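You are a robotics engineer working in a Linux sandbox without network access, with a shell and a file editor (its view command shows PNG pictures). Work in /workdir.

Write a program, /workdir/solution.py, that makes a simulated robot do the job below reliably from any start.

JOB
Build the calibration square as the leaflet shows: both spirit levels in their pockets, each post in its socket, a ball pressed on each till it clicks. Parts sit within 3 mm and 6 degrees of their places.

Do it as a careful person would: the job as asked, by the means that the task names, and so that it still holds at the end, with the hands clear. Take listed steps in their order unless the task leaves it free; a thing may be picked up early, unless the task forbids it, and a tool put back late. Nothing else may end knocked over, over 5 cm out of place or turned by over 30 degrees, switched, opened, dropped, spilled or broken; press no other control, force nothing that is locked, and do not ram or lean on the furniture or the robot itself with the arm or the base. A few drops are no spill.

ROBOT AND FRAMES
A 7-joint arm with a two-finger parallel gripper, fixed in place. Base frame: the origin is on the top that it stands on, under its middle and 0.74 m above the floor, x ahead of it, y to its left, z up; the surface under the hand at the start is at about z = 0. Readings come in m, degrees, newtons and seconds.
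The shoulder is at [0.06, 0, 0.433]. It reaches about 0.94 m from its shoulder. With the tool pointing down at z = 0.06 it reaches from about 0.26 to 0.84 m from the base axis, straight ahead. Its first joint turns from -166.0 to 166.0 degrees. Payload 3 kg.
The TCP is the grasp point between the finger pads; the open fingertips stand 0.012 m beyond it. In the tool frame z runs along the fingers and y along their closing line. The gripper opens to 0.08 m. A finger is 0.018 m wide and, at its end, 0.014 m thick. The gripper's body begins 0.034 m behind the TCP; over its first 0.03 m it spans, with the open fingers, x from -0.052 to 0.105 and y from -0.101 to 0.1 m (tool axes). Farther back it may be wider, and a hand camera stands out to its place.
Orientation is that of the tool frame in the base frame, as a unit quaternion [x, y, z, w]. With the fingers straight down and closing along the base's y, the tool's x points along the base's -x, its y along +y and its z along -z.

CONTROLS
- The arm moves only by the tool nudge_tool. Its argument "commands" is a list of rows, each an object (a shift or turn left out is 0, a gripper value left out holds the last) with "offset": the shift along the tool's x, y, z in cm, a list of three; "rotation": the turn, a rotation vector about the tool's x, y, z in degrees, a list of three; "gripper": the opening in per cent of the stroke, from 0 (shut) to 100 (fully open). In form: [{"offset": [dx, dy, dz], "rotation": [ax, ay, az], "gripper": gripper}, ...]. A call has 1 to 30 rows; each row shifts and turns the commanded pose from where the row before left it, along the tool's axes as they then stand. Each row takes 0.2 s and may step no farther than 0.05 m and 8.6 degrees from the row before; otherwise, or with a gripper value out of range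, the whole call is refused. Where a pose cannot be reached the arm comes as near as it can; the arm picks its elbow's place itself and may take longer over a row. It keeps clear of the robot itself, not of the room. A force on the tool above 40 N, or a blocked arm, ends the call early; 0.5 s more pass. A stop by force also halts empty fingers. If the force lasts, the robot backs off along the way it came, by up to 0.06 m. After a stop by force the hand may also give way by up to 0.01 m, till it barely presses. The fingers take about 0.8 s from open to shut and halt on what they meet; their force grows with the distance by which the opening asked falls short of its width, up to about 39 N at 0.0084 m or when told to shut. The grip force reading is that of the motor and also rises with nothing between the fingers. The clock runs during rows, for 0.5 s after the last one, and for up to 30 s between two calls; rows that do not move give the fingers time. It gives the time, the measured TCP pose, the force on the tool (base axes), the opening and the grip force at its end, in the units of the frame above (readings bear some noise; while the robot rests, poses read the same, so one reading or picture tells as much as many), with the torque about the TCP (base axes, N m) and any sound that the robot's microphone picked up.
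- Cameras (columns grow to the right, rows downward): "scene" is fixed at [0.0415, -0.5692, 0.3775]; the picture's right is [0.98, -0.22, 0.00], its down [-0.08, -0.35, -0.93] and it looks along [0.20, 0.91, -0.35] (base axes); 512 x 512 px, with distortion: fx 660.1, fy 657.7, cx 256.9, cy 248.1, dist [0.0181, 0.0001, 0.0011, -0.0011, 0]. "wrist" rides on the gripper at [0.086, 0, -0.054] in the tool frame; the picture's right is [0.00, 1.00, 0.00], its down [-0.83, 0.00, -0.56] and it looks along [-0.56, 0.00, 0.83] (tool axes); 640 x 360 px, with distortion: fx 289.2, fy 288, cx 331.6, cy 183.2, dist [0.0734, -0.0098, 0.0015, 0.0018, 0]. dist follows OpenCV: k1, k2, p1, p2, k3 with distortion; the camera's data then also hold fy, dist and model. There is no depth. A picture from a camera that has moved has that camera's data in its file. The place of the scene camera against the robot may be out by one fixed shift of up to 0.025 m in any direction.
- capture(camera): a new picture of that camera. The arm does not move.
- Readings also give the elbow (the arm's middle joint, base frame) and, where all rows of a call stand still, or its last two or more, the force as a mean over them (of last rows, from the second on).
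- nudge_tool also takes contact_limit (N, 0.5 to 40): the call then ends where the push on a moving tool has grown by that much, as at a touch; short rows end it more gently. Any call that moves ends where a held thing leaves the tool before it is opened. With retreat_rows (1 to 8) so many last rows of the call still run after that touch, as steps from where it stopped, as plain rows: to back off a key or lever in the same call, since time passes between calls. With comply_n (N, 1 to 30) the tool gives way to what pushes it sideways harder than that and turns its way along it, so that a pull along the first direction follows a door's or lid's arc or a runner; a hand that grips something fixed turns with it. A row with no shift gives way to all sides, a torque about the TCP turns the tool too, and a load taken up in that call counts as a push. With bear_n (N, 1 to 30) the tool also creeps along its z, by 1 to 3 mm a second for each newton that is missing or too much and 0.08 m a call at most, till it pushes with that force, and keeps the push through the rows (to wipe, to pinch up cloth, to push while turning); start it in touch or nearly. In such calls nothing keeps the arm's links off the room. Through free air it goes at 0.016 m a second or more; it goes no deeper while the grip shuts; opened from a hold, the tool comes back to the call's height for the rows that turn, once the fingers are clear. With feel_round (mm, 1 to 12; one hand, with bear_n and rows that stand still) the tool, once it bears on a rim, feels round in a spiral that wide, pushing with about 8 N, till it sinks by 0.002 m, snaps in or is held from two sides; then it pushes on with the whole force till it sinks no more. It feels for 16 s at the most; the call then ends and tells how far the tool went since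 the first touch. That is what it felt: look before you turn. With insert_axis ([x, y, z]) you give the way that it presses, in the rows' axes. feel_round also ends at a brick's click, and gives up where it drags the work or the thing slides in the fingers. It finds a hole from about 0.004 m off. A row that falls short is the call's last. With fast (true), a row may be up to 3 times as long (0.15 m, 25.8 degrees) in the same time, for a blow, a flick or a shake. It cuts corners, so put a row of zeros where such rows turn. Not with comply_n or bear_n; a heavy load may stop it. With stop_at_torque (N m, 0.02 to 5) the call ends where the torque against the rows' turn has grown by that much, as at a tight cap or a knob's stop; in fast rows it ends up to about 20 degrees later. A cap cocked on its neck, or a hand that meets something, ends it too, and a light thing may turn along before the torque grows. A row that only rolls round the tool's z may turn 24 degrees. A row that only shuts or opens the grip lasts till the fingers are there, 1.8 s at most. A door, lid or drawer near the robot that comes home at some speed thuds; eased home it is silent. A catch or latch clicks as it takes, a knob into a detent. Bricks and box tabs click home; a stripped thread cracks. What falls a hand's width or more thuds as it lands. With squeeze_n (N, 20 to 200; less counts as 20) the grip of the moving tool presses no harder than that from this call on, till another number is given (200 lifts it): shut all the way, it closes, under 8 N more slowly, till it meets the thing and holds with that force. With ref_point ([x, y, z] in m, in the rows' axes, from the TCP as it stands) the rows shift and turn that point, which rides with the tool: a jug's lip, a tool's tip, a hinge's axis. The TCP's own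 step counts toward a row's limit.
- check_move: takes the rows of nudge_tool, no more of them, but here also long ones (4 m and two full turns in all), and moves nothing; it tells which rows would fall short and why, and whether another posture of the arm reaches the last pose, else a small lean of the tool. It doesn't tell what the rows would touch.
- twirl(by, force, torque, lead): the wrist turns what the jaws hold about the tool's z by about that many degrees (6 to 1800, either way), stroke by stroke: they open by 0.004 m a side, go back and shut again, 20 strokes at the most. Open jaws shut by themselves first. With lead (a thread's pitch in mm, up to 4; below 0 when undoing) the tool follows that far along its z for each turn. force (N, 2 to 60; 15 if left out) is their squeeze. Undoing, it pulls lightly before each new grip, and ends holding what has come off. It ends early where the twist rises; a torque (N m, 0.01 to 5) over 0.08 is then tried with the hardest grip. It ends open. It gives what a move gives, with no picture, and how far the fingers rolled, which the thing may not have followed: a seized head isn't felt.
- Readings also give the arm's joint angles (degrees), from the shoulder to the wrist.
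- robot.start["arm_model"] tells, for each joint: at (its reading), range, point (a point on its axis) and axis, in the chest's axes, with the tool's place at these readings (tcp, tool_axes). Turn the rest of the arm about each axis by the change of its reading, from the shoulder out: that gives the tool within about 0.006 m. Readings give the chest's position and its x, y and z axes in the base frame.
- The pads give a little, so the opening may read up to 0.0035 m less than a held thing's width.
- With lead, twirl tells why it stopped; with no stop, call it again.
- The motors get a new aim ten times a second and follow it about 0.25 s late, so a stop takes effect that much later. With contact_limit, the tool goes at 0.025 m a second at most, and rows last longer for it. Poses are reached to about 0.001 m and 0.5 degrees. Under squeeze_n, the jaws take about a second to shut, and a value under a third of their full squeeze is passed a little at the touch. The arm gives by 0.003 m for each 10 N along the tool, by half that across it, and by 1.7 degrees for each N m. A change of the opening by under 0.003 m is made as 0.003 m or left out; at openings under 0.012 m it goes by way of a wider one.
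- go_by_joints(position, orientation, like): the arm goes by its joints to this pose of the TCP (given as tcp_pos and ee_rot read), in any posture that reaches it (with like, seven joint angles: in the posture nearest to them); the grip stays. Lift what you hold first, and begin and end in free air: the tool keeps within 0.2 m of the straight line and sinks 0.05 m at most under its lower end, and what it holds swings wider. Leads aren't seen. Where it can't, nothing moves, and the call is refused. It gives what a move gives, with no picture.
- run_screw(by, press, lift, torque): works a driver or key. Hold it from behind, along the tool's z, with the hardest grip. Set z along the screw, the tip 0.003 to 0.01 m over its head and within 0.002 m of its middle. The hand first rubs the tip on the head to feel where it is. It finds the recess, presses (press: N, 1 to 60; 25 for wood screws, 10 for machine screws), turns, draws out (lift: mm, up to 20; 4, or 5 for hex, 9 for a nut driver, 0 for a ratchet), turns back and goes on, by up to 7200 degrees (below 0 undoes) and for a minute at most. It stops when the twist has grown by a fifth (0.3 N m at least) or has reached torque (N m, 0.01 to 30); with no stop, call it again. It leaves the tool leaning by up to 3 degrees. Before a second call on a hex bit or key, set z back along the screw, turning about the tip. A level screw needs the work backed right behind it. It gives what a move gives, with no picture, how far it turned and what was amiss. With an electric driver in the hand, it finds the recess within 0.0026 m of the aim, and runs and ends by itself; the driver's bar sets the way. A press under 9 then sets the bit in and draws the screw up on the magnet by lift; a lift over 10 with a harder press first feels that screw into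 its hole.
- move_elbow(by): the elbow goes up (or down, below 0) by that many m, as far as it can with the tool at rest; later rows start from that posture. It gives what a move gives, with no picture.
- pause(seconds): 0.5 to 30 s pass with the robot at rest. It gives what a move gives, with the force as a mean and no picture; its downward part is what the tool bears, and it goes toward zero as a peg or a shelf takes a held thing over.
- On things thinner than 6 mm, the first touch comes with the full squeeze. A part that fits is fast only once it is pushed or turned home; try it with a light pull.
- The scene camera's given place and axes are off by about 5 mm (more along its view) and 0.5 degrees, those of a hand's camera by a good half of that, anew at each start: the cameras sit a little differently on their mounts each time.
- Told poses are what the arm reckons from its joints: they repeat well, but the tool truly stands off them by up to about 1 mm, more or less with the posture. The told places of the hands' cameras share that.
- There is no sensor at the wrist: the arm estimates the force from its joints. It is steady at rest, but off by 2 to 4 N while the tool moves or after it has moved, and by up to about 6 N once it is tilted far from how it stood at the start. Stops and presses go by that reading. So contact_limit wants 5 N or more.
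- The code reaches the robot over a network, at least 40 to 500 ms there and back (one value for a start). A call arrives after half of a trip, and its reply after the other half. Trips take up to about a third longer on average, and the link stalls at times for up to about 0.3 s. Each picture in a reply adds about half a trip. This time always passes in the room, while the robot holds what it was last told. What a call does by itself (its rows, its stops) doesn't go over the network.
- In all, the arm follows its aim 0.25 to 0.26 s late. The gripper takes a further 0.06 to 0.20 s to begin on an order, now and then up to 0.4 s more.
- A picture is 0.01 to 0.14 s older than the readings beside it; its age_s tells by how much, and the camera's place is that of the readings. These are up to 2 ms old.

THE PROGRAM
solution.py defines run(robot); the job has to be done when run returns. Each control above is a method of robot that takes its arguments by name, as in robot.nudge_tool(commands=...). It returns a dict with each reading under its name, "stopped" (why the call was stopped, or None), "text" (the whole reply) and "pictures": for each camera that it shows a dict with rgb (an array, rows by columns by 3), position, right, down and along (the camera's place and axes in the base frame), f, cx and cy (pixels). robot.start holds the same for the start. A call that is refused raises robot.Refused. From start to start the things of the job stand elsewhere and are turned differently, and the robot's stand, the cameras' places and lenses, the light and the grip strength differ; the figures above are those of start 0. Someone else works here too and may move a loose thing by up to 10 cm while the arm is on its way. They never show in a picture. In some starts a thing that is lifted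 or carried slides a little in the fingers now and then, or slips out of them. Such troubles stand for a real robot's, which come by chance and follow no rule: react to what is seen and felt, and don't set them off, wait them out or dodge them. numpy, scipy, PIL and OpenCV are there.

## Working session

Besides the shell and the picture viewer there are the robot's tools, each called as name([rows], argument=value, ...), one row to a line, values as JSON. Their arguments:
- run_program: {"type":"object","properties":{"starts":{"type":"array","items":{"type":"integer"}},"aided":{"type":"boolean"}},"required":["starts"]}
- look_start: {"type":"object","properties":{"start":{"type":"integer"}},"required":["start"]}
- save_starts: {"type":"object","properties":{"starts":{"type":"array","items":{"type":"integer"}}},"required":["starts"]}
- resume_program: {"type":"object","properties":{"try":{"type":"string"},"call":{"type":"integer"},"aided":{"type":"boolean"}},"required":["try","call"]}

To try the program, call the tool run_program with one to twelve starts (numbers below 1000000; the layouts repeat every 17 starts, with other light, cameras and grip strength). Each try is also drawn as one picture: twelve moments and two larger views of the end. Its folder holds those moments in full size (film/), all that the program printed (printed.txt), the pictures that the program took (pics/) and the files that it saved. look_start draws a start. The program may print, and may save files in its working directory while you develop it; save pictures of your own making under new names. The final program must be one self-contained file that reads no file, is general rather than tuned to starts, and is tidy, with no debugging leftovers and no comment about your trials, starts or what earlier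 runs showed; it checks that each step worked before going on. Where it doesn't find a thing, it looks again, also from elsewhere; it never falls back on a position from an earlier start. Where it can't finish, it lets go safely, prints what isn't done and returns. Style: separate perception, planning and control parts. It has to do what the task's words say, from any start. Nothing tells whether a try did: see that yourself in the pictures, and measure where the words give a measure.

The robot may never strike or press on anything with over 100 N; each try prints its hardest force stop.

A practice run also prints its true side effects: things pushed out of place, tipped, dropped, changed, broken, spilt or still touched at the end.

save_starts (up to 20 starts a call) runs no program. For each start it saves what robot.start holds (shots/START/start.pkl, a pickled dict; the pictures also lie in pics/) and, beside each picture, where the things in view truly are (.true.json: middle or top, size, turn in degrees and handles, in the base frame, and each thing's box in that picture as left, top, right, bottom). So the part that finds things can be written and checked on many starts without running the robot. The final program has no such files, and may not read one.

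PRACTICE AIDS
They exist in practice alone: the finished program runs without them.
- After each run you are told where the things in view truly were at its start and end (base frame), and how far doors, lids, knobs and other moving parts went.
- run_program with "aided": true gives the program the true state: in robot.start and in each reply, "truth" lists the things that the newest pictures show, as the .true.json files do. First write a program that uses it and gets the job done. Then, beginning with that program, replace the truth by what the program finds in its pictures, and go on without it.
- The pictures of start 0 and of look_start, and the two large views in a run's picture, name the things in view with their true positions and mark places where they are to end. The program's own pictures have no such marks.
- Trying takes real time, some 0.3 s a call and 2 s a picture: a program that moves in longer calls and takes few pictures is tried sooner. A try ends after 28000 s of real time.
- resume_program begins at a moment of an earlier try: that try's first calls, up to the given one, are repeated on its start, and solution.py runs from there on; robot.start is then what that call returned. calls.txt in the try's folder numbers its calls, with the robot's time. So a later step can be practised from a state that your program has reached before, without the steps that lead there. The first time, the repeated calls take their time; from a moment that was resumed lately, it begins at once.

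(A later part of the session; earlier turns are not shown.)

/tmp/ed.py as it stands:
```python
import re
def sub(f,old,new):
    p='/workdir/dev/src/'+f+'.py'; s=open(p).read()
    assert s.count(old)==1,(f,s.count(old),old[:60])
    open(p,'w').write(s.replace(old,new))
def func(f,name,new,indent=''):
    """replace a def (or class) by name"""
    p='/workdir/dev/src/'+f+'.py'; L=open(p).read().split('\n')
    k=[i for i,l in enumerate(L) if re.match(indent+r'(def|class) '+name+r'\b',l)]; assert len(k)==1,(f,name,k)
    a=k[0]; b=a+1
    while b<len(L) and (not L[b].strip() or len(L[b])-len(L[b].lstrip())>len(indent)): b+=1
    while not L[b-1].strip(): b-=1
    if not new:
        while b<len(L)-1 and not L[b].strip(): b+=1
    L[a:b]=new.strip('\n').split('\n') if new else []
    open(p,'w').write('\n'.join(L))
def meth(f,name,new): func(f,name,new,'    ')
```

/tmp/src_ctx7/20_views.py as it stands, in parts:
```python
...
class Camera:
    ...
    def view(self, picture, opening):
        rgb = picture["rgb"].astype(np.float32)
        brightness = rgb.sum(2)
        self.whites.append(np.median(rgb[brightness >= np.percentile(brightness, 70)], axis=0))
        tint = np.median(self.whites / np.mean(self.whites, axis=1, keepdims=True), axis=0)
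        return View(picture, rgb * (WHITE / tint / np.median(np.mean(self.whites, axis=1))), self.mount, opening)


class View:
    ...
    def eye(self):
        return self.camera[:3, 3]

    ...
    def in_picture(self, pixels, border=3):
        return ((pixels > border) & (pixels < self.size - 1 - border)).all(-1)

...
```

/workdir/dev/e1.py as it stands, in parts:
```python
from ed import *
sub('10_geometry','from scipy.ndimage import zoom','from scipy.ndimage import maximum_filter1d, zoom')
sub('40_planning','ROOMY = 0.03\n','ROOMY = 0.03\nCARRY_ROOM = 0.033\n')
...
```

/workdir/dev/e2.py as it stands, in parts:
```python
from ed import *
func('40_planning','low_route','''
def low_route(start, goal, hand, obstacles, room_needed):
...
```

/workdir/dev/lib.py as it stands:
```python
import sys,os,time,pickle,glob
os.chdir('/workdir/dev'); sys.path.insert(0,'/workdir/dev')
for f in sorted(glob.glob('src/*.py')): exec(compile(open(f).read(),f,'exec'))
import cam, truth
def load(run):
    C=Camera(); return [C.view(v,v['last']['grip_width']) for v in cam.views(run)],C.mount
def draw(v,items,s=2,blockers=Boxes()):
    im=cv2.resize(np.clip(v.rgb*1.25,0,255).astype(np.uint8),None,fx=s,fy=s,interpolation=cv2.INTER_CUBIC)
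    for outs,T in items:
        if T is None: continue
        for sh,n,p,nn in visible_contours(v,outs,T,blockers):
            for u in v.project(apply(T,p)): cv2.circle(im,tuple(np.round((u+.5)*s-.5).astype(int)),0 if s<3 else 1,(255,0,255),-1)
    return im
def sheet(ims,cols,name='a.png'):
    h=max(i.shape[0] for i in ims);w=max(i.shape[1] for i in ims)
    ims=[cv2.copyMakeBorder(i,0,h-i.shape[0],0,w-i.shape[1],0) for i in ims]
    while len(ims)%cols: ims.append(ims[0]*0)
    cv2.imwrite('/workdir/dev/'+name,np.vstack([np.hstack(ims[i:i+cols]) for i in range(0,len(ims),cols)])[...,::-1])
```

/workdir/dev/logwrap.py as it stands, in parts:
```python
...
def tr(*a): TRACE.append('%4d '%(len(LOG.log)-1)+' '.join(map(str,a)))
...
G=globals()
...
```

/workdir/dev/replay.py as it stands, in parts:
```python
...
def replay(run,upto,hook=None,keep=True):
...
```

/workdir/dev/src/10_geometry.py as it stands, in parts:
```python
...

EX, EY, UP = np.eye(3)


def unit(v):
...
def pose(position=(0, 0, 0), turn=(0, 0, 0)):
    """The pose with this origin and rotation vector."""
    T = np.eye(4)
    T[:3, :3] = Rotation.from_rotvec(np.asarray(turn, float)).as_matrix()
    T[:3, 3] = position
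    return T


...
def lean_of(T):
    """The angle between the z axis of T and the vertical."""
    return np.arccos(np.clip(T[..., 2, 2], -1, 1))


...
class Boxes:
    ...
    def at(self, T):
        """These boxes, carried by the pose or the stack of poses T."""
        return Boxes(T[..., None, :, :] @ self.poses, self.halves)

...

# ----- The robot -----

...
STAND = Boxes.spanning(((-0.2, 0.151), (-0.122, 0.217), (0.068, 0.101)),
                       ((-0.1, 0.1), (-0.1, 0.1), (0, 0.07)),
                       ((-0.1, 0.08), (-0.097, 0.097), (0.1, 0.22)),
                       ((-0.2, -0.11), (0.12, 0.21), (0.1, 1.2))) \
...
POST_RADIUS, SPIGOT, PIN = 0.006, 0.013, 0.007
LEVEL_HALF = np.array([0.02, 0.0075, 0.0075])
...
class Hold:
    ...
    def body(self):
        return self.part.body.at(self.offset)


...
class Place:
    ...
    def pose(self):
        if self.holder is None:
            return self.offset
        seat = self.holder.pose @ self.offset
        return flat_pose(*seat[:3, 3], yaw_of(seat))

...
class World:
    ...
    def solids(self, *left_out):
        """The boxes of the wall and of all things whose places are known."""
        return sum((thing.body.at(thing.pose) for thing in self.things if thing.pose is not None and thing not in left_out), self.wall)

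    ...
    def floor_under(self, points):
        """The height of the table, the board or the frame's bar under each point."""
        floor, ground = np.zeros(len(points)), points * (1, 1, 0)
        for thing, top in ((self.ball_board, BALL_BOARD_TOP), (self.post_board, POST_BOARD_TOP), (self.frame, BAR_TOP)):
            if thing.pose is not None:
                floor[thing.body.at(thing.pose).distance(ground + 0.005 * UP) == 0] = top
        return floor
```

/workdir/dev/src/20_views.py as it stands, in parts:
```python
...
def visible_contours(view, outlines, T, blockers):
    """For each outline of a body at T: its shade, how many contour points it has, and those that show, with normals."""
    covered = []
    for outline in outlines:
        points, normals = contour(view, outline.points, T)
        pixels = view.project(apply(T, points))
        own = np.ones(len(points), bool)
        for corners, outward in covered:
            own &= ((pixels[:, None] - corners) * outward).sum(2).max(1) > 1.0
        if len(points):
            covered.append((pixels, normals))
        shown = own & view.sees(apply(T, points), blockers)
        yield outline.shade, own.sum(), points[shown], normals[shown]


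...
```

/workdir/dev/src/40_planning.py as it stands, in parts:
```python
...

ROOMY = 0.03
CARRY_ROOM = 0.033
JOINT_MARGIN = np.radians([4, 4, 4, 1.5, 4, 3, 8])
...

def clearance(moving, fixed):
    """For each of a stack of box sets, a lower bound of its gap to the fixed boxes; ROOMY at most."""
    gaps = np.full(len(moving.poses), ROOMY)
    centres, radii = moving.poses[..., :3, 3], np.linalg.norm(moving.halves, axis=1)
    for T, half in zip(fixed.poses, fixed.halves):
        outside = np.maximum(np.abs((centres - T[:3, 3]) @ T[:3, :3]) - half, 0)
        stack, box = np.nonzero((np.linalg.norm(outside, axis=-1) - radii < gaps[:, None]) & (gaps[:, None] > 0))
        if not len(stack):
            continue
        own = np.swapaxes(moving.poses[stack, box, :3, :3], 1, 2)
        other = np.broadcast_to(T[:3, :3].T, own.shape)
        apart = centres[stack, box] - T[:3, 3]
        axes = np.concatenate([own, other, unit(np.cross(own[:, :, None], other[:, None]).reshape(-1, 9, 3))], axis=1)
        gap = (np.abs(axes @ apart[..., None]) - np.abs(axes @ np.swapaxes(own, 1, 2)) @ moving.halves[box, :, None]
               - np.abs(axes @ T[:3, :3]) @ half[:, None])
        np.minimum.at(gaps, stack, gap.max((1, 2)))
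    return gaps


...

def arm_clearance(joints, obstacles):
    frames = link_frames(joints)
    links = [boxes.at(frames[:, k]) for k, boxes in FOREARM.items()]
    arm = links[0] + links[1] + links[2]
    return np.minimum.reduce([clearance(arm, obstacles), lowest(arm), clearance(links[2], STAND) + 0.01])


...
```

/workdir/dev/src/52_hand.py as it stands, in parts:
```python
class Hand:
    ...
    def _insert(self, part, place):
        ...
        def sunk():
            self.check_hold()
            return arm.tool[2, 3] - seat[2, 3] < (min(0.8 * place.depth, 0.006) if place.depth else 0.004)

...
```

```bash
cd /workdir/dev; cat src/32_parts.py
```

```text
# ----- Finding the parts -----

WELL_SEEN = 0.55
BALL_LIKE = 0.4
COLLAR_EVIDENCE = 1.3


def occluders(world, part=None):
    """What may hide a part: all other solids, shrunk so that they do not hide what merely touches them."""
    return STAND + world.solids(part).grown(-0.001)


def best_views(views, point, blockers, count=6):
    """The views that show a point from nearest by."""
    showing = [view for view in views if view.sees(point[None], blockers, border=8)[0]]
    return sorted(showing, key=lambda view: np.linalg.norm(view.eye - point))[:count]


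def resting_pose(world, part, T):
    """The nearest pose in which a post or a level can rest, and how far it may be from that; T if there is none."""
    x, y, z = T[:3, 3]
    floor, lean = world.floor_under(T[None, :3, 3])[0], lean_of(T)
    if part.kind == "post" and lean < np.radians(8):
        heights = np.array([SPIGOT, POST_BOARD_TOP, SOCKET_TOP])
        return pose((x, y, heights[np.abs(heights - z).argmin()])), [0.004, 0.004, 0.001, 0.012, 0.012, 0]
    if part.kind == "post" and abs(lean - np.pi / 2) < np.radians(5) and abs(z - floor - POST_RADIUS) < 0.004:
        return pose_along((x, y, floor + POST_RADIUS), T[:3, 2] * (1, 1, 0)), [0.004, 0.004, 0.001, 0.01, 0.01, 0.1]
    if part.kind == "level" and abs(T[2, 0]) < 0.1 and abs(z - floor - LEVEL_HALF[2]) < 0.004:
        roll = np.round(np.arctan2(T[2, 1], T[2, 2]) / (np.pi / 2)) * np.pi / 2
        return flat_pose(x, y, floor + LEVEL_HALF[2], yaw_of(T)) @ pose(turn=roll * EX), [0.004, 0.004, 0.001, 0, 0, 0.1]
    return T, [0.003, 0.003, 0.003, 0.1, 0.1, 0.1]


def blob_rays(view, colour):
    """The rays through the middles of the patches of one colour."""
    _, _, stats, middles = cv2.connectedComponentsWithStats(view.mask(colour).astype(np.uint8))
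    middles = middles[1:][stats[1:, cv2.CC_STAT_AREA] >= 8]
    return view.rays(middles) if len(middles) else np.zeros((0, 3))


def coloured_spots(views, colour, blockers):
    """Places near the table that show a colour in two views or more, those seen most often first."""
    rays, points = [(view.eye, blob_rays(view, colour)) for view in views], [np.zeros((0, 3))]
    for (eye_a, rays_a), (eye_b, rays_b) in combinations(rays, 2):
        meeting, miss = meeting_points(eye_a, rays_a[:, None], eye_b, rays_b[None])
        points.append(meeting[(miss < 0.008) & (meeting[..., 2] > -0.008) & (meeting[..., 2] < 0.15)])
    points, spots = np.vstack(points), []
    points = points[blockers.distance(points) > 0.008]
    while len(points) and len(spots) < 5:
        close = np.linalg.norm(points[:, None] - points, axis=2) < 0.014
        group = close[close.sum(1).argmax()]
        spots.append(np.median(points[group], axis=0))
        points = points[~group]
    return spots


def painted_surface(part):
    """Points on the coloured faces of a level or a post, and their normals, each as long as its patch is large."""
    if part.kind == "level":
        normals = np.repeat([EY, -EY, UP, -UP], 6, axis=0)
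        return LEVEL_HALF[1] * normals + np.tile([-0.017, -0.012, -0.007, 0.007, 0.012, 0.017], 4)[:, None] * EX, normals
    length, round_ = POST_LENGTH[part.colour], circle(1.0, 0, count=6)
    points = [POST_RADIUS * round_ + share * length * UP for share in (0.1, 0.3, 0.5, 0.7, 0.9)] + [0.0042 * round_ + length * UP]
    return np.vstack(points), np.vstack(5 * [round_ * length / 0.013] + [np.tile(UP, (6, 1))])


def colour_fill(views, part, poses, blockers):
    """For each pose, the share of the part that shows its colour. Faces seen at a slant count little, for they mirror the room."""
    poses = np.asarray(poses)
    points, normals = (vectors @ np.swapaxes(poses[:, :3, :3], 1, 2) for vectors in painted_surface(part))
    points += poses[:, None, :3, 3]
    hits, seen = 0.15, 0.5
    for view in views:
        weight = np.maximum((unit(normals) * unit(view.eye - points)).sum(2), 0) ** 3 * np.linalg.norm(normals, axis=2)
        weight[weight > 0] *= view.sees(points[weight > 0], blockers)
        hits = hits + (weight * sample(view.mask(part.colour), view.project(points))).sum(1)
        seen = seen + weight.sum(1)
    return hits / seen


def fit_coloured(world, part, views, guess, reaches=(6, 4, 2.5, 2), least_fill=0.14):
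    """The pose of a level or a post near `guess`; no support unless the outline is filled with its colour."""
    start, spread = resting_pose(world, part, guess)
    fit = fit_outlines(views, part.outlines[:1], start, spread, occluders(world, part), reaches)
    return fit if colour_fill(views, part, [fit.pose], occluders(world, part))[0] > least_fill else Fit(guess, 0.0, fit.seen)


def post_holes(world):
    """The mouths of the frame's sockets and of the post board's holes."""
    holes = [apply(world.frame.pose, (*socket, SOCKET_TOP)) for socket in SOCKETS.values()]
    if world.post_board.pose is not None:
        holes += [apply(world.post_board.pose, (x, 0, POST_BOARD_TOP)) for x in BOARD_STATIONS]
    return np.array(holes)


def likely_poses(world, part, spot):
    """Sets of poses that a level or a post with its middle near `spot` may have, the likeliest set first."""
    level_axes = circle(1.0, 0, count=72)[:36]
    floor = world.floor_under(spot[None])[0]
    if part.kind == "level":
        along = pose(turn=-np.pi / 2 * EY)
        yield [pose_along((*spot[:2], floor + LEVEL_HALF[2]), axis) @ along for axis in level_axes]
    else:
        along = pose(-POST_LENGTH[part.colour] / 2 * UP)
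        yield [pose(min(post_holes(world), key=lambda hole: np.linalg.norm(hole - spot)))]
        yield [pose_along((*spot[:2], floor + POST_RADIUS), axis) @ along for axis in level_axes]
    yield [pose_along(spot, axis) @ along for axis in directions(1200)[:600]]


def fit_at_spot(world, part, views, spot):
    """The best fit of a level or a post whose middle is near `spot`."""
    blockers, best = occluders(world, part), Fit(None, 0.0, 0.0)
    for handicap, poses in zip((0, 0.08, 0.16), likely_poses(world, part, spot)):
        fill = colour_fill(views, part, poses, blockers)
        if fill.max() > 0.4 and best.support < 0.75:
            fit = fit_coloured(world, part, views, poses[fill.argmax()], (8, 6, 4, 2.5, 2), 0.5)
            best = fit if fit.support - handicap > best.support else best
    if part.kind == "post" and best.support and lean_of(best.pose) > np.radians(45):
        ends = (best.pose, best.pose @ pose(POST_LENGTH[part.colour] * UP, np.pi * EY))
        best = best._replace(pose=max(ends, key=lambda T: steel_contrast(views, part, T, blockers)))
    return best


def steel_contrast(views, post, T, blockers):
    """The mean contrast along the outlines of a post's spigot and pin, which tells its two ends apart."""
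    contrasts = [edge_offsets(view, shade, view.project(apply(T, points)), normals, 1.0)[1] for view in views
                 for shade, _, points, normals in list(visible_contours(view, post.outlines, T, blockers))[1:] if len(points)]
    return np.minimum(np.concatenate(contrasts), 4 * EDGE_CONTRAST).mean() if contrasts else 0.0


def edge_directions(flat):
    """The edges of a laid-out picture as complex numbers whose angle is twice their direction."""
    flat = cv2.GaussianBlur(np.log(flat + 8), (0, 0), 0.6)
    slope = cv2.Sobel(flat, -1, 1, 0, scale=1 / 8) + 1j * cv2.Sobel(flat, -1, 0, 1, scale=1 / 8)
    return (slope ** 2 / (np.abs(slope) + 1e-6) / (np.abs(slope) + 0.025)).mean(2)


def round_spots(world, views):
    """Places on the table, the boards and the frame that are ringed by edges as a ball is, the roundest first."""
    cell, spots = 0.002, []
    patch = ground_grid((0, 0), 0.02, cell, 0)
    offset = patch[..., 1] + 1j * patch[..., 0]
    ring = np.exp(-((np.abs(offset) - BALL_RADIUS - 0.0005) / 0.002) ** 2)
    kernel = ring * np.exp(2j * np.angle(offset)) / ring.sum()
    for place, reach, floor in ((world.frame, 0.8, 0.0), (world.frame, 0.25, BAR_TOP),
                                (world.ball_board, 0.12, BALL_BOARD_TOP), (world.post_board, 0.12, POST_BOARD_TOP)):
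        if place.pose is not None:
            grid = ground_grid(place.pose[:3, 3], reach, cell, floor + BALL_HEIGHT)
            edges, weights = mosaic(views, lambda view: view.rgb, grid, world.tall_solids(), edge_directions)
            roundness = sum(cv2.filter2D(take(edges).astype(np.float32), -1, take(kernel).astype(np.float32)) for take in (np.real, np.imag))
            peaks = (roundness == cv2.dilate(roundness, np.ones((7, 7)))) & (roundness > 0.1) & (weights > 0.1)
            points = grid[peaks]
            borne = (floor == 0) | (place.body.at(place.pose).distance(points) < BALL_HEIGHT + 0.0005)
            free = borne & (world.floor_under(points) <= floor) & (world.solids(world.ball_board, world.post_board).distance(points) > 0.004)
            spots += zip(roundness[peaks][free], points[free])
    return [spot for _, spot in sorted(spots, key=lambda item: -item[0])[:40]]


def across_sight(view, centres):
    """For each centre: the ray to it, and two unit vectors across that ray."""
    ray = unit(centres - view.eye)[:, None]
    right = unit(np.cross(ray, UP + 1e-6 * EX))
    return ray, right, np.cross(right, ray)


def ball_shading(view, centres, blockers):
    """How well the picture round each centre matches a grey ball lit from above, over its own soft shadow."""
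    u, v = ground_grid((0, 0), 1.8, 0.2, 0).reshape(-1, 3).T[:2]
    u, v = u[np.hypot(u, v) < 1.85], v[np.hypot(u, v) < 1.85]
    ray, right, above = across_sight(view, centres)
    across = u[:, None] * right + v[:, None] * above
    height = across[..., 2] - ray[..., 2] * np.sqrt(np.maximum(1 - u * u - v * v, 0))
    to_floor = across - ray * (across[..., 2:] + BALL_HEIGHT / BALL_RADIUS) / np.minimum(ray[..., 2:], -0.1)
    inside = np.clip((1.08 - np.hypot(u, v)) / 0.16, 0, 1)
    expected = inside * (0.71 + 0.36 * height) + (1 - inside) * (1 - 1.1 / (to_floor ** 2).sum(2) ** 2)
    points = centres[:, None] + BALL_RADIUS * across
    rgb = sample(view.rgb, view.project(points))
    light = rgb.mean(2)
    usual = np.percentile(light[:, inside == 1], 70, axis=1, keepdims=True)
    black, grey = light < 0.4 * usual, (np.ptp(rgb, axis=2) < 0.17 * light + 4) & (rgb[..., 1] < 1.05 * light + 2)
    middle = len(centres) // 2
    behind = centres[middle] + 0.9 * BALL_RADIUS * to_floor[middle]
    shown = view.sees(points[middle], blockers) & ((inside == 1) | ~blockers.hide(view.eye, behind))
    weight = shown * (grey | (inside == 1)) * ~black + 1e-9
    a, b = (values - np.average(values, 1, weight, keepdims=True) for values in (light, expected))
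    match = (weight * a * b).sum(1) / np.sqrt((weight * (a * a + (0.025 * usual) ** 2)).sum(1) * (weight * b * b).sum(1) + 1e-9)
    plain = (grey | black)[:, inside == 1].mean(1) - np.maximum(black[:, inside == 1].mean(1) - 0.35, 0)
    return match * plain ** 2 * (usual[:, 0] > 0.25 * WHITE)


def ball_rim(view, centres, blockers):
    """For each centre, how much of a ball's outline round it lies on a sharp edge."""
    _, right, above = across_sight(view, centres)
    ring = circle(BALL_RADIUS, 0, count=64)
    points = centres[:, None] + ring[:, :1] * right + ring[:, 1:2] * above
    pixels = view.project(points)
    outward = unit(pixels - pixels.mean(1, keepdims=True))
    step = sum(weight * sample(view.rgb, pixels + offset * outward) for offset, weight in ((-3, -0.5), (-1, 1.5), (1, -1.5), (3, 0.5)))
    contrast = np.sqrt((step.reshape(len(centres), -1, 4, 3).mean(2) ** 2).mean(2))
    shown = view.sees(points[len(centres) // 2], blockers).reshape(-1, 4).all(1)
    return np.clip(contrast / EDGE_CONTRAST - 0.4, 0, 1) @ shown / max(shown.sum(), len(shown) / 2)


def fit_ball(world, ball, views, guess):
    """Where a ball rests near `guess`, by its shading and its rim. The support is how much more it is like a ball there than beside."""
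    blockers, centre = occluders(world, ball), guess[:3, 3]

    def mean(measure, centres):
        scores = [measure(view, centres.reshape(-1, 3), blockers) for view in views]
        return np.average(scores, 0, [sharpness(view.eye, centre) for view in views]).reshape(centres.shape[:-1])

    centres = ground_grid(centre, 0.008, 0.0005, centre[2])
    shading = zoom(mean(ball_shading, centres[::4, ::4]), len(centres) / len(centres[::4]), order=1)
    centre = centres.reshape(-1, 3)[(shading + mean(ball_rim, centres)).argmax()]
    around = np.insert(circle(0.011, centre[2], centre[:2], 16), 8, centre, axis=0)
    likeness = (mean(ball_shading, around) + mean(ball_rim, around)) / 2
    return Fit(shifted(guess, centre - guess[:3, 3]), likeness[8] - max(0.0, np.delete(likeness, 8).max()) / 2, 1.0)


def collar_pose(world, ball, views, T):
    """T turned so that the ball's collar covers the most black. Unless that is much, it lies as in T if the views allow it, or stands."""
    centre, blockers = T[:3, 3], occluders(world, ball)
    collar = np.vstack([circle(0.0025, -BALL_HEIGHT, count=6), circle(0.0043, -BALL_HEIGHT, count=12), circle(0.0052, -0.0092, count=18)])
    facing = np.vstack([np.tile(-UP, (18, 1)), circle(1.0, 0, count=18)])
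    poses = np.array([pose_along(centre, axis) for axis in directions(900)])
    points, normals = (vectors @ np.swapaxes(poses[:, :3, :3], 1, 2) for vectors in (collar, facing))
    dark_things, areas = STAND + FRAME_BARS.at(world.frame.pose), []
    for view in views:
        ray = unit(centre - view.eye)
        off_ball = np.linalg.norm(np.cross(points, ray), axis=2) > BALL_RADIUS + 0.0004
        flat = (centre + points).reshape(-1, 3)
        before_dark = (dark_things + view.fingers).grown(0.001).hide(view.eye, flat + 0.05 * ray).reshape(off_ball.shape)
        shown = view.sees(flat, blockers).reshape(off_ball.shape) & np.where(off_ball, ~before_dark, points @ ray < 0)
        usual = np.percentile(sample(view.shade("light"), view.project(centre + 0.008 * directions(40))), 70)
        light, brown = (sample(view.shade(shade), view.project(centre + points)) for shade in ("light", "wood"))
        blackness = np.clip((0.45 - (light + 2 * np.maximum(brown, 0)) / usual) / 0.15, -1, 1)
        areas.append((shown * blackness * np.maximum(-normals @ ray, 0)).sum(1))
    black = np.average(areas, 0, [sharpness(view.eye, centre) for view in views])
    standing, lying = lean_of(poses) < np.radians(45), lean_of(poses) > np.radians(63)
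    as_before = lying & (poses[:, :3, 2] @ T[:3, 2] > np.cos(np.radians(10)))
    if black[lying].max() > max(0.0, black[standing].max()) + COLLAR_EVIDENCE:
        return poses[lying][black[lying].argmax()]
    return T if (black[as_before] > -COLLAR_EVIDENCE / 2).any() else pose(centre)


def bubble_pose(world, level, views, T):
    """T rolled about the level's length so that z leaves the face with the bubble, or else the face seen least."""
    blockers, options = occluders(world, level), [T @ pose(turn=k * np.pi / 2 * EX) for k in (0, 1, -1, 2)]
    marks = np.array([(x, y, LEVEL_HALF[2]) for x in (0, -0.013, 0.013) for y in (-0.0012, 0.0012)])
    scores = []
    for option in options:
        points, score = apply(option, marks), 0.0
        for view in views:
            facing = unit(view.eye - points[0]) @ option[:3, 2]
            if facing > 0.3 and view.sees(points, blockers).all():
                rgb = sample(view.rgb, view.project(points))
                paleness = rgb[:, 2] / (rgb[:, 1] + 1)
                score += (paleness[:2].mean() - paleness[2:].mean() - 0.08) * facing * sharpness(view.eye, points[0])
        scores.append(score)
    return options[int(np.argmax(scores))]


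def fit_raised_ball(world, ball, views, guess):
    """The pose of a ball on a post near `guess`; no support unless its outline is filled with grey."""
    fit = fit_outlines(views, ball.outlines[:1], guess, [0.002] * 3 + [0] * 3, occluders(world, ball), (4, 2.5, 2))
    inside = fit.pose[:3, 3] + 0.7 * BALL_RADIUS * directions(80)
    rgb = np.vstack([sample(view.rgb, view.project(inside[view.sees(inside, occluders(world, ball))])) for view in views])
    return fit if (np.ptp(rgb, axis=1) < 0.25 * rgb.mean(1) + 4).sum() > 0.85 * len(rgb) else fit._replace(support=0.0)


def fit_part(world, part, views, guess):
    """The pose of a level, a post or a ball near `guess`."""
    if part.kind != "ball":
        return fit_coloured(world, part, views, guess)
    return (fit_raised_ball if guess[2, 3] > SOCKET_TOP + POST_LENGTH["red"] else fit_ball)(world, part, views, guess)


def turned_as_seen(world, part, views, T):
    """T turned so that its z axis shows which side a ball or a level turns up."""
    return {"ball": collar_pose, "level": bubble_pose}[part.kind](world, part, views, T) if part.kind != "post" else T


def find_coloured(world, part, views):
    """Finds a level or a post: in the holes that show its colour, or wherever else that colour shows."""
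    blockers, fits = occluders(world, part), []
    spots = coloured_spots(views, part.colour, blockers.grown(-0.008) + world.tall_solids())
    if part.kind == "post":
        holes = post_holes(world)
        fill = colour_fill(views, part, [pose(hole) for hole in holes], blockers)
        spots = [hole + POST_LENGTH[part.colour] / 2 * UP for hole in holes[fill > 0.4]] + spots
    for spot in spots:
        showing = best_views(views, spot, blockers)
        if len(showing) >= 2 and not any(fit.support > 0.75 for fit in fits):
            fits.append(fit_at_spot(world, part, showing, spot))
    fits = [fit for fit in fits if fit.support > WELL_SEEN and blockers.distance(part.body.at(fit.pose).poses[:1, :3, 3])[0] > 0]
    if fits:
        T = best_fit(fits).pose
        part.pose = turned_as_seen(world, part, best_views(views, T[:3, 3], blockers), T)


def find_balls(world, wanted, views):
    found = []
    for spot in round_spots(world, views):
        showing = best_views(views, spot, occluders(world), 4)
        if len(showing) >= 2 and np.linalg.norm(showing[0].eye - spot) < 0.55 and within_reach(spot[None])[0]:
            found.append((fit_ball(world, wanted[0], showing, pose(spot)), showing))
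    for fit, showing in sorted(found, key=lambda item: -item[0].support):
        vacant = world.solids(world.ball_board, world.post_board).distance(fit.pose[None, :3, 3])[0] > 0.005
        if wanted and vacant and fit.support > BALL_LIKE:
            ball = wanted.pop(0)
            ball.pose = collar_pose(world, ball, showing, fit.pose)


def within_reach(points):
    """Whether these places on the table are neither too far for the arm nor well under its stand."""
    covered = Boxes(STAND.poses[:1], STAND.halves[:1] + (-0.03, -0.03, 1)).distance(points) == 0
    return (np.linalg.norm(points - SHOULDER, axis=1) < 1.02) & ~covered
```

```bash
cd /workdir/dev; sed -n 1,120p src/20_views.py
```

```text
# =============================================================================================
# Perception
# =============================================================================================

WHITE = 160.0
# The least and the most hue, in degrees, and saturation of each colour.
COLOURS = {"red": (-12, 20, 0.43, 1), "yellow": (36, 56, 0.56, 1), "lime": (58, 86, 0.17, 1), "green": (95, 160, 0.4, 1),
           "blue": (203, 235, 0.43, 1), "wood": (20, 44, 0.2, 0.58)}
SHADES = {
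    "light": lambda r, g, b: (r + g + b) / 3,
    "dark": lambda r, g, b: -(r + g + b) / 3,
    "red": lambda r, g, b: r - 1.3 * g + 0.3 * b,
    "green": lambda r, g, b: g - (r + b) / 2,
    "blue": lambda r, g, b: b - (r + g) / 2,
    "yellow": lambda r, g, b: np.maximum((r + g) / 2 - 1.5 * b, 0),
    "lime": lambda r, g, b: g - b,
    "wood": lambda r, g, b: r - b,
}
MOUNT_SPREAD = np.array([0.004] * 3 + [0.007] * 3)
EDGE_CONTRAST = 3.5

Fit = namedtuple("Fit", "pose support seen")


class Camera:
    """What the pictures tell of the wrist camera: its error on its mount, and the colour it gives to the table."""

    def __init__(self):
        self.mount = np.zeros(6)
        self.whites = []

    def view(self, picture, opening):
        rgb = picture["rgb"].astype(np.float32)
        brightness = rgb.sum(2)
        self.whites.append(np.median(rgb[brightness >= np.percentile(brightness, 70)], axis=0))
        tint = np.median(self.whites / np.mean(self.whites, axis=1, keepdims=True), axis=0)
        return View(picture, rgb * (WHITE / tint / np.median(np.mean(self.whites, axis=1))), self.mount, opening)


class View:
    """One picture of the wrist camera, in colours that make the table a neutral grey."""

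    def __init__(self, picture, rgb, mount, opening):
        self.rgb = rgb.astype(np.float32)
        self.told = np.eye(4)
        self.told[:3, :3] = np.column_stack([picture[axis] for axis in ("right", "down", "along")])
        self.told[:3, 3] = picture["position"]
        self.focal = np.array([picture["f"], picture.get("fy", picture["f"])])
        self.centre = np.array([picture["cx"], picture["cy"]])
        self.dist = np.asarray(picture.get("dist", np.zeros(5)), float)
        self.size = np.array(self.rgb.shape[1::-1])
        self.mount = mount
        self.tool = self.told @ inverse(CAMERA_IN_TOOL)
        self.fingers = finger_boxes(opening).at(self.tool)
        self.shades = {}

    @property
    def camera(self):
        return self.told @ pose(self.mount[:3], self.mount[3:])

    @property
    def eye(self):
        return self.camera[:3, 3]

    def from_tool(self, tool):
        """What the camera would take in with the tool at another pose; it has no picture of its own."""
        view = copy(self)
        view.tool, view.told, view.fingers = tool, tool @ CAMERA_IN_TOOL, self.fingers.at(tool @ inverse(self.tool))
        return view

    def past(self, hold):
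        """This view, with a held part counted among what hides the table."""
        view = copy(self)
        view.fingers = self.fingers + (hold.body.at(self.tool) if hold else Boxes())
        return view

    def project(self, points, camera=None):
        """The pixels of points; far outside the picture for those that the lens does not take in."""
        camera = self.camera if camera is None else camera
        local = (points - camera[:3, 3]) @ camera[:3, :3]
        depth = np.maximum(local[..., 2], 1e-3)
        x, y = np.clip(local[..., 0] / depth, -1.6, 1.6), np.clip(local[..., 1] / depth, -1.6, 1.6)
        k1, k2, p1, p2, k3 = self.dist
        r2 = x * x + y * y
        radial = 1 + r2 * (k1 + r2 * (k2 + r2 * k3))
        bent = np.stack([x * radial + 2 * p1 * x * y + p2 * (r2 + 2 * x * x),
                         y * radial + p1 * (r2 + 2 * y * y) + 2 * p2 * x * y], axis=-1)
        return np.where(local[..., 2:] > 1e-3, bent * self.focal + self.centre, -1e3)

    def rays(self, pixels):
        matrix = np.array([[self.focal[0], 0, self.centre[0]], [0, self.focal[1], self.centre[1]], [0, 0, 1]])
        flat = cv2.undistortPoints(np.asarray(pixels, float).reshape(-1, 1, 2), matrix, self.dist).reshape(-1, 2)
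        return unit(np.column_stack([flat, np.ones(len(flat))]) @ self.camera[:3, :3].T)

    def on_plane(self, pixels, z):
        rays, eye = self.rays(pixels), self.eye
        return eye + rays * ((z - eye[2]) / np.minimum(rays[:, 2], -1e-3))[:, None]

    def in_picture(self, pixels, border=3):
        return ((pixels > border) & (pixels < self.size - 1 - border)).all(-1)

    def sees(self, points, blockers=Boxes(), border=3):
        seen = self.in_picture(self.project(points), border)
        seen[seen] = ~(blockers + self.fingers.grown(0.0008)).hide(self.eye, points[seen])
        return seen

    def shade(self, name):
        """A grey picture in which things of the named kind are brighter than what surrounds them."""
        if name not in self.shades:
            self.shades[name] = SHADES[name](*np.moveaxis(self.rgb, 2, 0)).astype(np.float32)
        return self.shades[name]

    def mask(self, colour):
        """1 where the picture has the named colour, else 0."""
        if ("mask", colour) not in self.shades:
            hue, saturation, value = cv2.split(cv2.cvtColor(cv2.GaussianBlur(self.rgb, (0, 0), 0.7), cv2.COLOR_RGB2HSV))
            first, last, palest, deepest = COLOURS[colour]
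            match = ((hue - first) % 360 < last - first) & (saturation > palest) & (saturation <= deepest)
            self.shades["mask", colour] = (match & (value > 0.13 * WHITE)).astype(np.float32)
        return self.shades["mask", colour]
```

```bash
cd /workdir/runs; for r in 51 52; do echo == $r; grep -B3 -A2 "SETBACK\|plan_pick None" 022_start$r/trace.txt | grep -v sits_at | cut -c1-150 | head -24; done; cd ../dev; python - <<'E'
import pickle
L=pickle.load(open('/workdir/runs/022_start51/log.pkl','rb'))
for i,(n,k,r) in enumerate(L):
    if n=='check_move' and 'would fall short: row' in r['text']: print(i,r['text'][:400].replace('\n',' | '), L[i-2][2].get('joint angles'))
E
```

```text
== 51
  53 _insert off [0.9 0.  1.7] F [ 0.6 -0.1  0.8] 
  56 put done spirit level c1.8 at [0.137 0.358 0.041] yaw -59 tilt 25 open 47 rise 25 -> the level in the long arm 
  56 plan_pick spirit level c6.0 at [0.16  0.089 0.021] yaw -178 tilt 36 open 35 rise 36 -> None 
  61 take SETBACK the arm cannot go down here
  62 plan_pick spirit level c8.1 at [0.172 0.083 0.021] yaw 169 tilt 36 open 29 rise 36 -> None 
  66 take SETBACK the arm cannot go down here
  67 plan_pick spirit level c11.5 at [0.172 0.084 0.021] yaw -178 tilt 30 open 35 rise 30 -> None 
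  71 take SETBACK the arm cannot go down here
  72 plan_pick spirit level c13.2 at [0.173 0.084 0.021] yaw -178 tilt 42 open 35 rise 42 -> None 
  76 track spirit level n1 sup 0.88 seen 1.00 d [ 1.5 -0.1 -0.2] turn [ 0.   0.  -0.1] 
--
 338 track ball n1 sup 0.66 seen 1.00 d [0. 1. 0.] turn [0. 0. 0.] 
 340 is_gone ball 
 340 forget ball 
 340 take SETBACK the ball is no longer where it was
 351 update_world 4 views missing [] (4s)
 351 plan_pick ball c0.8 at [0.25  0.059 0.016] yaw -165 tilt 20 open 27 rise 20 -> None 
== 52
 296 track yellow post n3 sup 0.85 seen 0.94 d [ 0.1 -0.1 -0.3] turn [-0.1  0.   0. ] 
 301 _insert off [ 0.4 -0.4  0.3] F [ 0.  -0.3 19.7] 
 304 put done ball c0.2 at [0.352 0.136 0.117] yaw 166 tilt 8 open 26 rise 8 -> the ball on the yellow post 
 304 plan_pick None 
 312 update_world 4 views missing [] 
 312 plan_pick ball c1.0 at [0.766 0.309 0.027] yaw 15 tilt 8 open 27 rise 8 -> None 
61 would fall short: row 6, 7, 8 (row 6: the arm would meet the robot's body; short by 0.004 m and 0.0 degrees; no clear posture reaches the last pose from here; it does with the tool turned by [-12.0, 0.0, 9.0] degrees about the base axes) [12.7, 13.6, 8.9, 167.0, 16.8, 35.0, 3.4]
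66 would fall short: row 8 (row 8: the arm would meet the robot's body; short by 0.005 m and 0.0 degrees; another posture of the arm reaches the last pose) [2.9, 13.6, 10.7, 167.2, 20.4, 34.6, 3.8]
71 would fall short: row 5, 6, 7, 8, 9 (row 5: the arm would meet the robot's body; short by 0.007 m and 0.0 degrees; no clear posture reaches the last pose from here; it does with the tool turned by [-13.0, 0.0, 7.0] degrees about the base axes) [13.3, 9.4, 9.3, 171.2, 17.9, 29.0, 3.0]
```

```bash
cd /workdir/dev; cat > e5.py <<'E'
from ed import *
sub('20_views','''        if len(points):
            covered.append((pixels, normals))''','''        if view.in_picture(pixels).any():
            covered.append((pixels, normals))''')
sub('32_parts','''    """The nearest pose in which a post or a level can rest, and how far it may be from that; T if there is none."""
    x, y, z = T[:3, 3]
    floor, lean = world.floor_under(T[None, :3, 3])[0], lean_of(T)
''','''    """The nearest pose in which a post or a level can rest, and how far it may be from that; T if it may be propped on something."""
    x, y, z = T[:3, 3]
    floor, lean = world.floor_under(T[None, :3, 3])[0], lean_of(T)
    alone = clearance(part.body.at(T[None]), STAND + world.solids(part))[0] > 0.006
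''')
sub('32_parts','''if part.kind == "post" and abs(lean - np.pi / 2) < np.radians(5) and abs(z - floor - POST_RADIUS) < 0.004:''','''if part.kind == "post" and (alone or (abs(lean - np.pi / 2) < np.radians(5) and abs(z - floor - POST_RADIUS) < 0.004)):''')
sub('32_parts','''if part.kind == "level" and abs(T[2, 0]) < 0.1 and abs(z - floor - LEVEL_HALF[2]) < 0.004:''','''if part.kind == "level" and abs(T[2, 0]) < (0.8 if alone else 0.1) and (alone or abs(z - floor - LEVEL_HALF[2]) < 0.004):''')
sub('52_hand','if place.depth else 0.004)','if place.depth else 0.008)')
import re
s=open('src/40_planning.py').read()
a=s.index('def clearance(moving'); b=s.index('def arm_clearance')
blk=s[a:b]; open('src/40_planning.py','w').write(s[:a]+s[b:])
sub('40_planning','ROOMY = 0.03\n','')
sub('10_geometry','# ----- The robot -----',blk+'# ----- The robot -----')
sub('10_geometry','EX, EY, UP = np.eye(3)\n','EX, EY, UP = np.eye(3)\nROOMY = 0.03\n')
E
python e5.py; cd ../runs; for p in 021 022; do echo $p feel $(cat $p*/trace.txt | grep -c feel_round) inserts $(cat $p*/trace.txt | grep -c "_insert off"); done; grep -h -B1 -A1 feel_round 022*/trace.txt | grep -v "^--" | cut -c1-120 | paste - - - | awk '{print}' | cut -c1-330 | head; ls ../dev/*.py | xargs -n1 basename | tr '\n' ' '
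```

```text
021 feel 4 inserts 84
022 feel 10 inserts 86
 106 track frame n3 sup 0.68 seen 0.72 d [0.  0.1 0. ] turn [ 0.  0. -0.] 	 109 feel_round None 	 109 _insert off [ 0.7  1.4 -1.7] F [1.7  1.63 3.17] 
 139 track frame n3 sup 0.71 seen 0.84 d [ 0.  -0.  -0.2] turn [0. 0. 0.] 	 142 feel_round None 	 142 _insert off [ 0.3 -0.3 -1.4] F [0.94 0.94 2.64] 
 214 track frame n3 sup 0.96 seen 0.29 d [-0.2 -0.1 -0.2] turn [0.  0.  0.1] 	 217 feel_round stopped in row 5: it sank and bears again, or is held from two sides; the commanded pose i 	 217 _insert off [0.6 1.8 0.8] F [ 1.28 -0.06  3.93] 
 148 track frame n3 sup 0.60 seen 0.29 d [0. 0. 0.] turn [ 0.  0. -0.] 	 151 feel_round stopped in row 5: it sank and bears again, or is held from two sides; the commanded pose i 	 151 _insert off [ 0.3 -2.1  0.5] F [-0.95 -0.87  0.89] 
 236 track frame n3 sup 0.71 seen 0.57 d [ 0.2 -0.7 -0.4] turn [0.  0.  0.3] 	 239 feel_round stopped in row 5: it sank and bears again, or is held from two sides; the commanded pose i 	 239 _insert off [-0.  -0.8  2.4] F [-0.7  -1.05  0.74] 
 233 track frame n3 sup 0.78 seen 0.48 d [-0.6 -0.3 -1. ] turn [0.  0.  0.1] 	 236 feel_round stopped in row 5: it sank and bears again, or is held from two sides; the commanded pose i 	 236 _insert off [-0.2 -0.5  0.8] F [-0.97 -0.25  4.35] 
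 117 track frame n3 sup 0.66 seen 0.57 d [-0. -0.  0.] turn [0. 0. 0.] 	 120 feel_round stopped in row 5: it sank and bears again, or is held from two sides; the commanded pose i 	 120 _insert off [-1.1 -1.7  0.3] F [-1.8  -2.12  3.04] 
  59 track frame n3 sup 0.83 seen 0.42 d [0.2 0.  0. ] turn [ 0.  0. -0.] 	  62 feel_round stopped in row 5: it sank and bears again, or is held from two sides; the commanded pose i 	  62 _insert off [ 0.4 -0.7  0.3] F [-0.05 -0.58  3.09] 
 188 track frame n3 sup 0.78 seen 0.42 d [ 0.2 -0.1  0.1] turn [ 0.   0.  -0.1] 	 191 feel_round stopped in row 5: it sank and bears again, or is held from two sides; the commanded pose i 	 191 _insert off [ 2.  -0.2 -0.6] F [-0.13  0.93  3.34] 
 202 track frame n3 sup 0.73 seen 0.41 d [-0.1 -0.  -0.1] turn [0. 0. 0.] 	 205 feel_round stopped in row 5: it sank and bears again, or is held from two sides; the commanded pose i 	 205 _insert off [-0.5 -0.2  0.3] F [-1.26  0.45  1.74] 
b1.py b2.py b3.py b4.py b5.py ba0.py build.py c1.py calls.py cam.py crops.py d1.py d2.py d3.py d4.py d5.py d6.py d7.py d8.py ds.py e1.py e2.py e3.py e4.py e5.py ed.py fk0.py h0.py h1.py h2.py hand0.py kin0.py lib.py logwrap.py lp.py lp2.py lp3.py lr.py meas.py meas2.py mont.py p1.py pics.py plotlay.py r1.py r2.py replay.py s1.py s2.py sl.py sl2.py sp.py st.py t1.py t2.py t3.py t4.py t5.py t6.py t7.py t8.py t9.py tile.py trap.py truth.py truthlog.py tw.py x_oracle.py x_probe.py x_probe2.py x_survey.py xlib.py 
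```

```bash
cd /workdir/runs; for p in 021 022; do echo $p; cat $p*/trace.txt | awk '/track .* post n3/{a=$1;f=1} /track frame|take done/{f=0} /_insert/&&f{printf "%d ",$1-a; f=0} END{print ""}'; done; awk '$1>=350 && $1<=384' 022_start48/trace.txt | cut -c1-140; cd ../dev; python calls.py 022_start48 359 382 | cut -c1-170
```

```text
021
5 3 5 7 6 4 4 7 7 7 4 6 6 5 7 6 6 4 7 5 6 6 1 5 6 7 5 6 
022
6 6 7 6 7 7 6 6 6 6 22 5 8 5 25 3 5 3 5 6 8 4 5 5 7 2 5 6 6 3 4 4 
 354 fit_hold sup 0.95 seen 0.68 d [-0.  0.  0.] turn [-0.  -0.5  0. ] 
 355 track yellow post n1 sup 0.83 seen 1.00 d [ 0.5 -0.6  0. ] turn [-0.  1.  0.] 
 357 fit_hold sup 0.97 seen 0.70 d [-0. -0. -0.] turn [-0.1 -0.5  0. ] 
 357 track yellow post n2 sup 0.84 seen 1.00 d [-1.4  0.1  0.3] turn [0.1 1.3 0. ] 
 359 fit_hold sup 0.91 seen 0.68 d [-0.  0.  0.] turn [-0.1 -0.4  0. ] 
 359 track yellow post n3 sup 0.82 seen 0.98 d [-0.5 -0.   0.6] turn [0.1 0.7 0. ] 
 381 _insert off [-0.4  0.1 -0.1] F [-0.9  0.1 14.3] 
 384 put SETBACK the ball does not seem to sit right
359 capture tool [391.77 212.96 131.12]
360 nudge_tool 11 rows sum [  0.4   -0.63 -16.3 ] lim 6.0 grip None tcp [393.1 211.8 123.5] F [-0.5, -0.4, 1.9] w 0.0173 t 478.1 stopped in row 9: the force on the tool c
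361 nudge_tool 3 rows sum [-1.49 -0.2   3.  ] lim None grip None tcp [391.7 212.2 126.8] F [-0.9, 0.7, 2.0] w 0.0173 t 479.3  
362 nudge_tool 6 rows sum [  0.     0.   -11.68] lim 6.0 grip None tcp [391.7 212.1 123.5] F [-0.3, 0.3, 1.3] w 0.0173 t 480.8 stopped in row 4: the force on the tool cha
363 nudge_tool 4 rows sum [ 2.89 -0.1   3.  ] lim None grip None tcp [394.  211.9 125.9] F [-0.7, 0.7, -0.2] w 0.0173 t 482.2  
364 nudge_tool 6 rows sum [  0.     0.   -11.68] lim 6.0 grip None tcp [394.  212.  123.4] F [-0.5, -0.9, 2.3] w 0.0173 t 483.6 stopped in row 4: the force on the tool ch
365 nudge_tool 3 rows sum [-0.7  -1.69  3.1 ] lim None grip None tcp [393.5 210.2 126. ] F [0.3, 0.2, 1.7] w 0.0173 t 484.8  
366 nudge_tool 6 rows sum [  0.     0.   -11.68] lim 6.0 grip None tcp [393.7 210.3 123.4] F [-0.7, 0.8, 0.6] w 0.0173 t 486.1 stopped in row 4: the force on the tool cha
367 nudge_tool 4 rows sum [-0.8   2.99  3.1 ] lim None grip None tcp [392.8 212.9 126.1] F [-0.4, 0.6, 2.0] w 0.0173 t 487.5  
368 nudge_tool 6 rows sum [  0.     0.   -11.68] lim 6.0 grip None tcp [393.3 213.1 123.4] F [-1.2, 0.3, 1.5] w 0.0173 t 488.9 stopped in row 4: the force on the tool cha
369 nudge_tool 4 rows sum [-1.46 -2.97  3.12] lim None grip None tcp [391.5 209.8 126. ] F [-0.1, 0.2, 1.2] w 0.0173 t 490.2  
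370 nudge_tool 6 rows sum [ -0.09  -0.05 -11.68] lim 6.0 grip None tcp [391.5 209.9 123.4] F [0.6, -0.1, 2.9] w 0.0173 t 491.7 stopped in row 4: the force on the tool cha
371 nudge_tool 4 rows sum [-0.1   3.17  3.11] lim None grip None tcp [391.7 212.9 126.8] F [-0.2, 0.5, 2.2] w 0.0173 t 493.1  
372 nudge_tool 6 rows sum [  0.     0.   -11.68] lim 6.0 grip None tcp [391.7 212.7 123.4] F [-1.3, -0.2, 2.2] w 0.0173 t 494.5 stopped in row 4: the force on the tool ch
373 nudge_tool 4 rows sum [ 3.09 -2.19  3.09] lim None grip None tcp [394.2 210.8 126. ] F [-1.6, -0.2, 1.6] w 0.0173 t 495.9  
374 nudge_tool 6 rows sum [ -0.02  -0.   -11.68] lim 6.0 grip None tcp [394.5 210.9 123.3] F [-1.2, 0.1, 3.6] w 0.0173 t 497.5 stopped in row 4: the force on the tool cha
375 nudge_tool 4 rows sum [-0.11  2.59  3.2 ] lim None grip None tcp [394.3 213.6 126.5] F [-1.7, 1.4, 1.2] w 0.0173 t 498.9  
376 nudge_tool 6 rows sum [ -0.02  -0.   -11.68] lim 6.0 grip None tcp [394.2 213.5 123.2] F [-0.1, -0.7, 4.2] w 0.0173 t 500.2 stopped in row 4: the force on the tool ch
377 nudge_tool 5 rows sum [-4.11 -2.09  3.26] lim None grip None tcp [390.6 211.8 126.6] F [-0.9, -0.5, 1.9] w 0.0173 t 501.8  
378 nudge_tool 6 rows sum [  0.09  -0.02 -11.68] lim 6.0 grip None tcp [391.1 211.6 118. ] F [0.2, 0.8, 2.3] w 0.0173 t 503.8 stopped in row 6: the force on the tool chan
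379 nudge_tool 1 rows sum [-0.02  0.   -2.  ] lim None grip None tcp [391.2 211.5 117.8] F [0.2, 0.6, 7.9] w 0.0173 t 504.6  
380 nudge_tool 1 rows sum [-0.02  0.   -2.  ] lim None grip None tcp [391.6 211.6 117.7] F [0.4, -0.5, 11.9] w 0.0173 t 505.3  
381 nudge_tool 1 rows sum [-0.01  0.   -2.  ] lim None grip None tcp [391.8 212.4 116.7] F [-0.9, 0.1, 14.3] w 0.0173 t 506.1  ['heard: snap']
382 nudge_tool 1 rows sum [0. 0. 0.] lim None grip 32.49999999999999 tcp [391.9 212.3 116.8] F [0.6, -0.2, 1.5] w 0.0263 t 508.0  
```

```bash
cd /workdir/runs; for f in 022*/trace.txt; do awk -v f=$f '/track .* post n3/{a=$1;g=1} /track frame|take done/{g=0} /_insert/&&g{if($1-a>15)print f,a,$0; g=0}' $f; done; cd ../dev; cat replay.py | head -40
```

```text
022_start48/trace.txt 359  381 _insert off [-0.4  0.1 -0.1] F [-0.9  0.1 14.3] 
022_start49/trace.txt 333  358 _insert off [-0.6  1.   1.5] F [ 1.1  0.5 26.7] 
# replay(run, upto): runs the try's own solution.py on its logged replies; returns the namespace, the Job, and all views by call
import pickle,cv2,numpy as np,re,sys,io,contextlib
class Stop(BaseException): pass
class Rob:
    class Refused(Exception): pass
    def __init__(s,L,upto): s.L=L; s.i=0; s.upto=upto; s.start=s.dec(L[0][2])
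    def dec(s,r):
        for p in r.get('pictures',{}).values():
            if p['rgb'].ndim<3: p['rgb']=cv2.imdecode(p['rgb'],1)
        return r
    def __getattr__(s,n):
        def call(**k):
            s.i+=1
            if s.i>s.upto or s.i>=len(s.L): raise Stop
            m,kk,r=s.L[s.i]
            assert m==n,(s.i,m,n)
            if 'refused' in r: raise s.Refused(r['refused'])
            return s.dec(r)
        return call
def replay(run,upto,hook=None,keep=True):
    src=open(f'/workdir/runs/{run}/solution.py').read().split('import pickle, time, traceback')[0]
    G={'__name__':'__main__'}; exec(compile(src,'sol','exec'),G)
    L=pickle.load(open(f'/workdir/runs/{run}/log.pkl','rb')); R=Rob(L,upto); V={}
    look=G['Arm'].look
    def lk(s):
        v=look(s)
        if keep: V[R.i]=v
        v.truth=L[R.i][2].get('truth'); return v
    G['Arm'].look=lk
    if hook: hook(G,R)
    J=G['Job'](R)
    try: J.run()
    except Stop: pass
    return G,J,V,L
```

```bash
cd /workdir/dev; awk '$1>=325 && $1<=358' ../runs/022_start49/trace.txt | cut -c1-120; cat > pt.py <<'E'
# collects, for each ball put of a run: views, world before, and where the post's top was felt to be
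from lib import *
import replay as R_, io, contextlib
def collect(run):
    out=[]
    def hook(G,R):
        H=G['Hand']; put=H.put; tr=G['track']; ins=H._insert; cur={}
        def track(w,t,v):
            if t.kind=='post' and t.place is not None and len(v)==1: cur.update(poses=[x.pose for x in w.things],k=w.things.index(t),places=[x.place and w.places.index(x.place) for x in w.things])
            cur['views']=list(v); return tr(w,t,v)
        def insert(s,part,place):
            aim=s.way.tool; est=place.pose[:3,3]; ins(s,part,place)
            if part.kind=='ball' and place.depth:
                felt=est+(s.arm.tool-aim)[:3,3]
                out.append(dict(cur,views=[dict(rgb=v.rgb.astype(np.float16),**{a:getattr(v,a) for a in('told','focal','centre','dist','size','mount','tool')},fingers=(v.fingers.poses,v.fingers.halves)) for v in cur['views']],est=est,felt=felt,call=R.i,run=run))
        G['track']=track; H._insert=insert
    with contextlib.redirect_stdout(io.StringIO()): R_.replay(run,9999,hook,False)
    pickle.dump(out,open(f'/tmp/pt_{run}.pkl','wb')); return len(out)
if __name__=='__main__':
    from multiprocessing import Pool
    print(Pool(2).map(collect,sys.argv[1:],1))
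E
OMP_NUM_THREADS=1 timeout 570 python pt.py $(cd ../runs; ls -d 022*)
```

```text
 328 fit_hold sup 0.95 seen 0.70 d [ 0. -0. -0.] turn [ 0.  -0.2  0. ] 
 329 track yellow post n1 sup 0.88 seen 1.00 d [ 0.  -2.  -0.1] turn [0.  0.8 0. ] 
 331 fit_hold sup 0.99 seen 0.70 d [ 0.  0. -0.] turn [-0.1 -0.4  0. ] 
 331 track yellow post n2 sup 0.82 seen 1.00 d [-0.2  0.1  0.4] turn [ 0.  2. -0.] 
 333 fit_hold sup 0.96 seen 0.70 d [ 0.  0. -0.] turn [ 0.  -0.4  0. ] 
 333 track yellow post n3 sup 0.84 seen 0.95 d [-0.3  0.4  0. ] turn [-0.1  1.1 -0. ] 
 358 _insert off [-0.6  1.   1.5] F [ 1.1  0.5 26.7] 
[4, 4, 4, 4, 4, 4, 4, 4]
```

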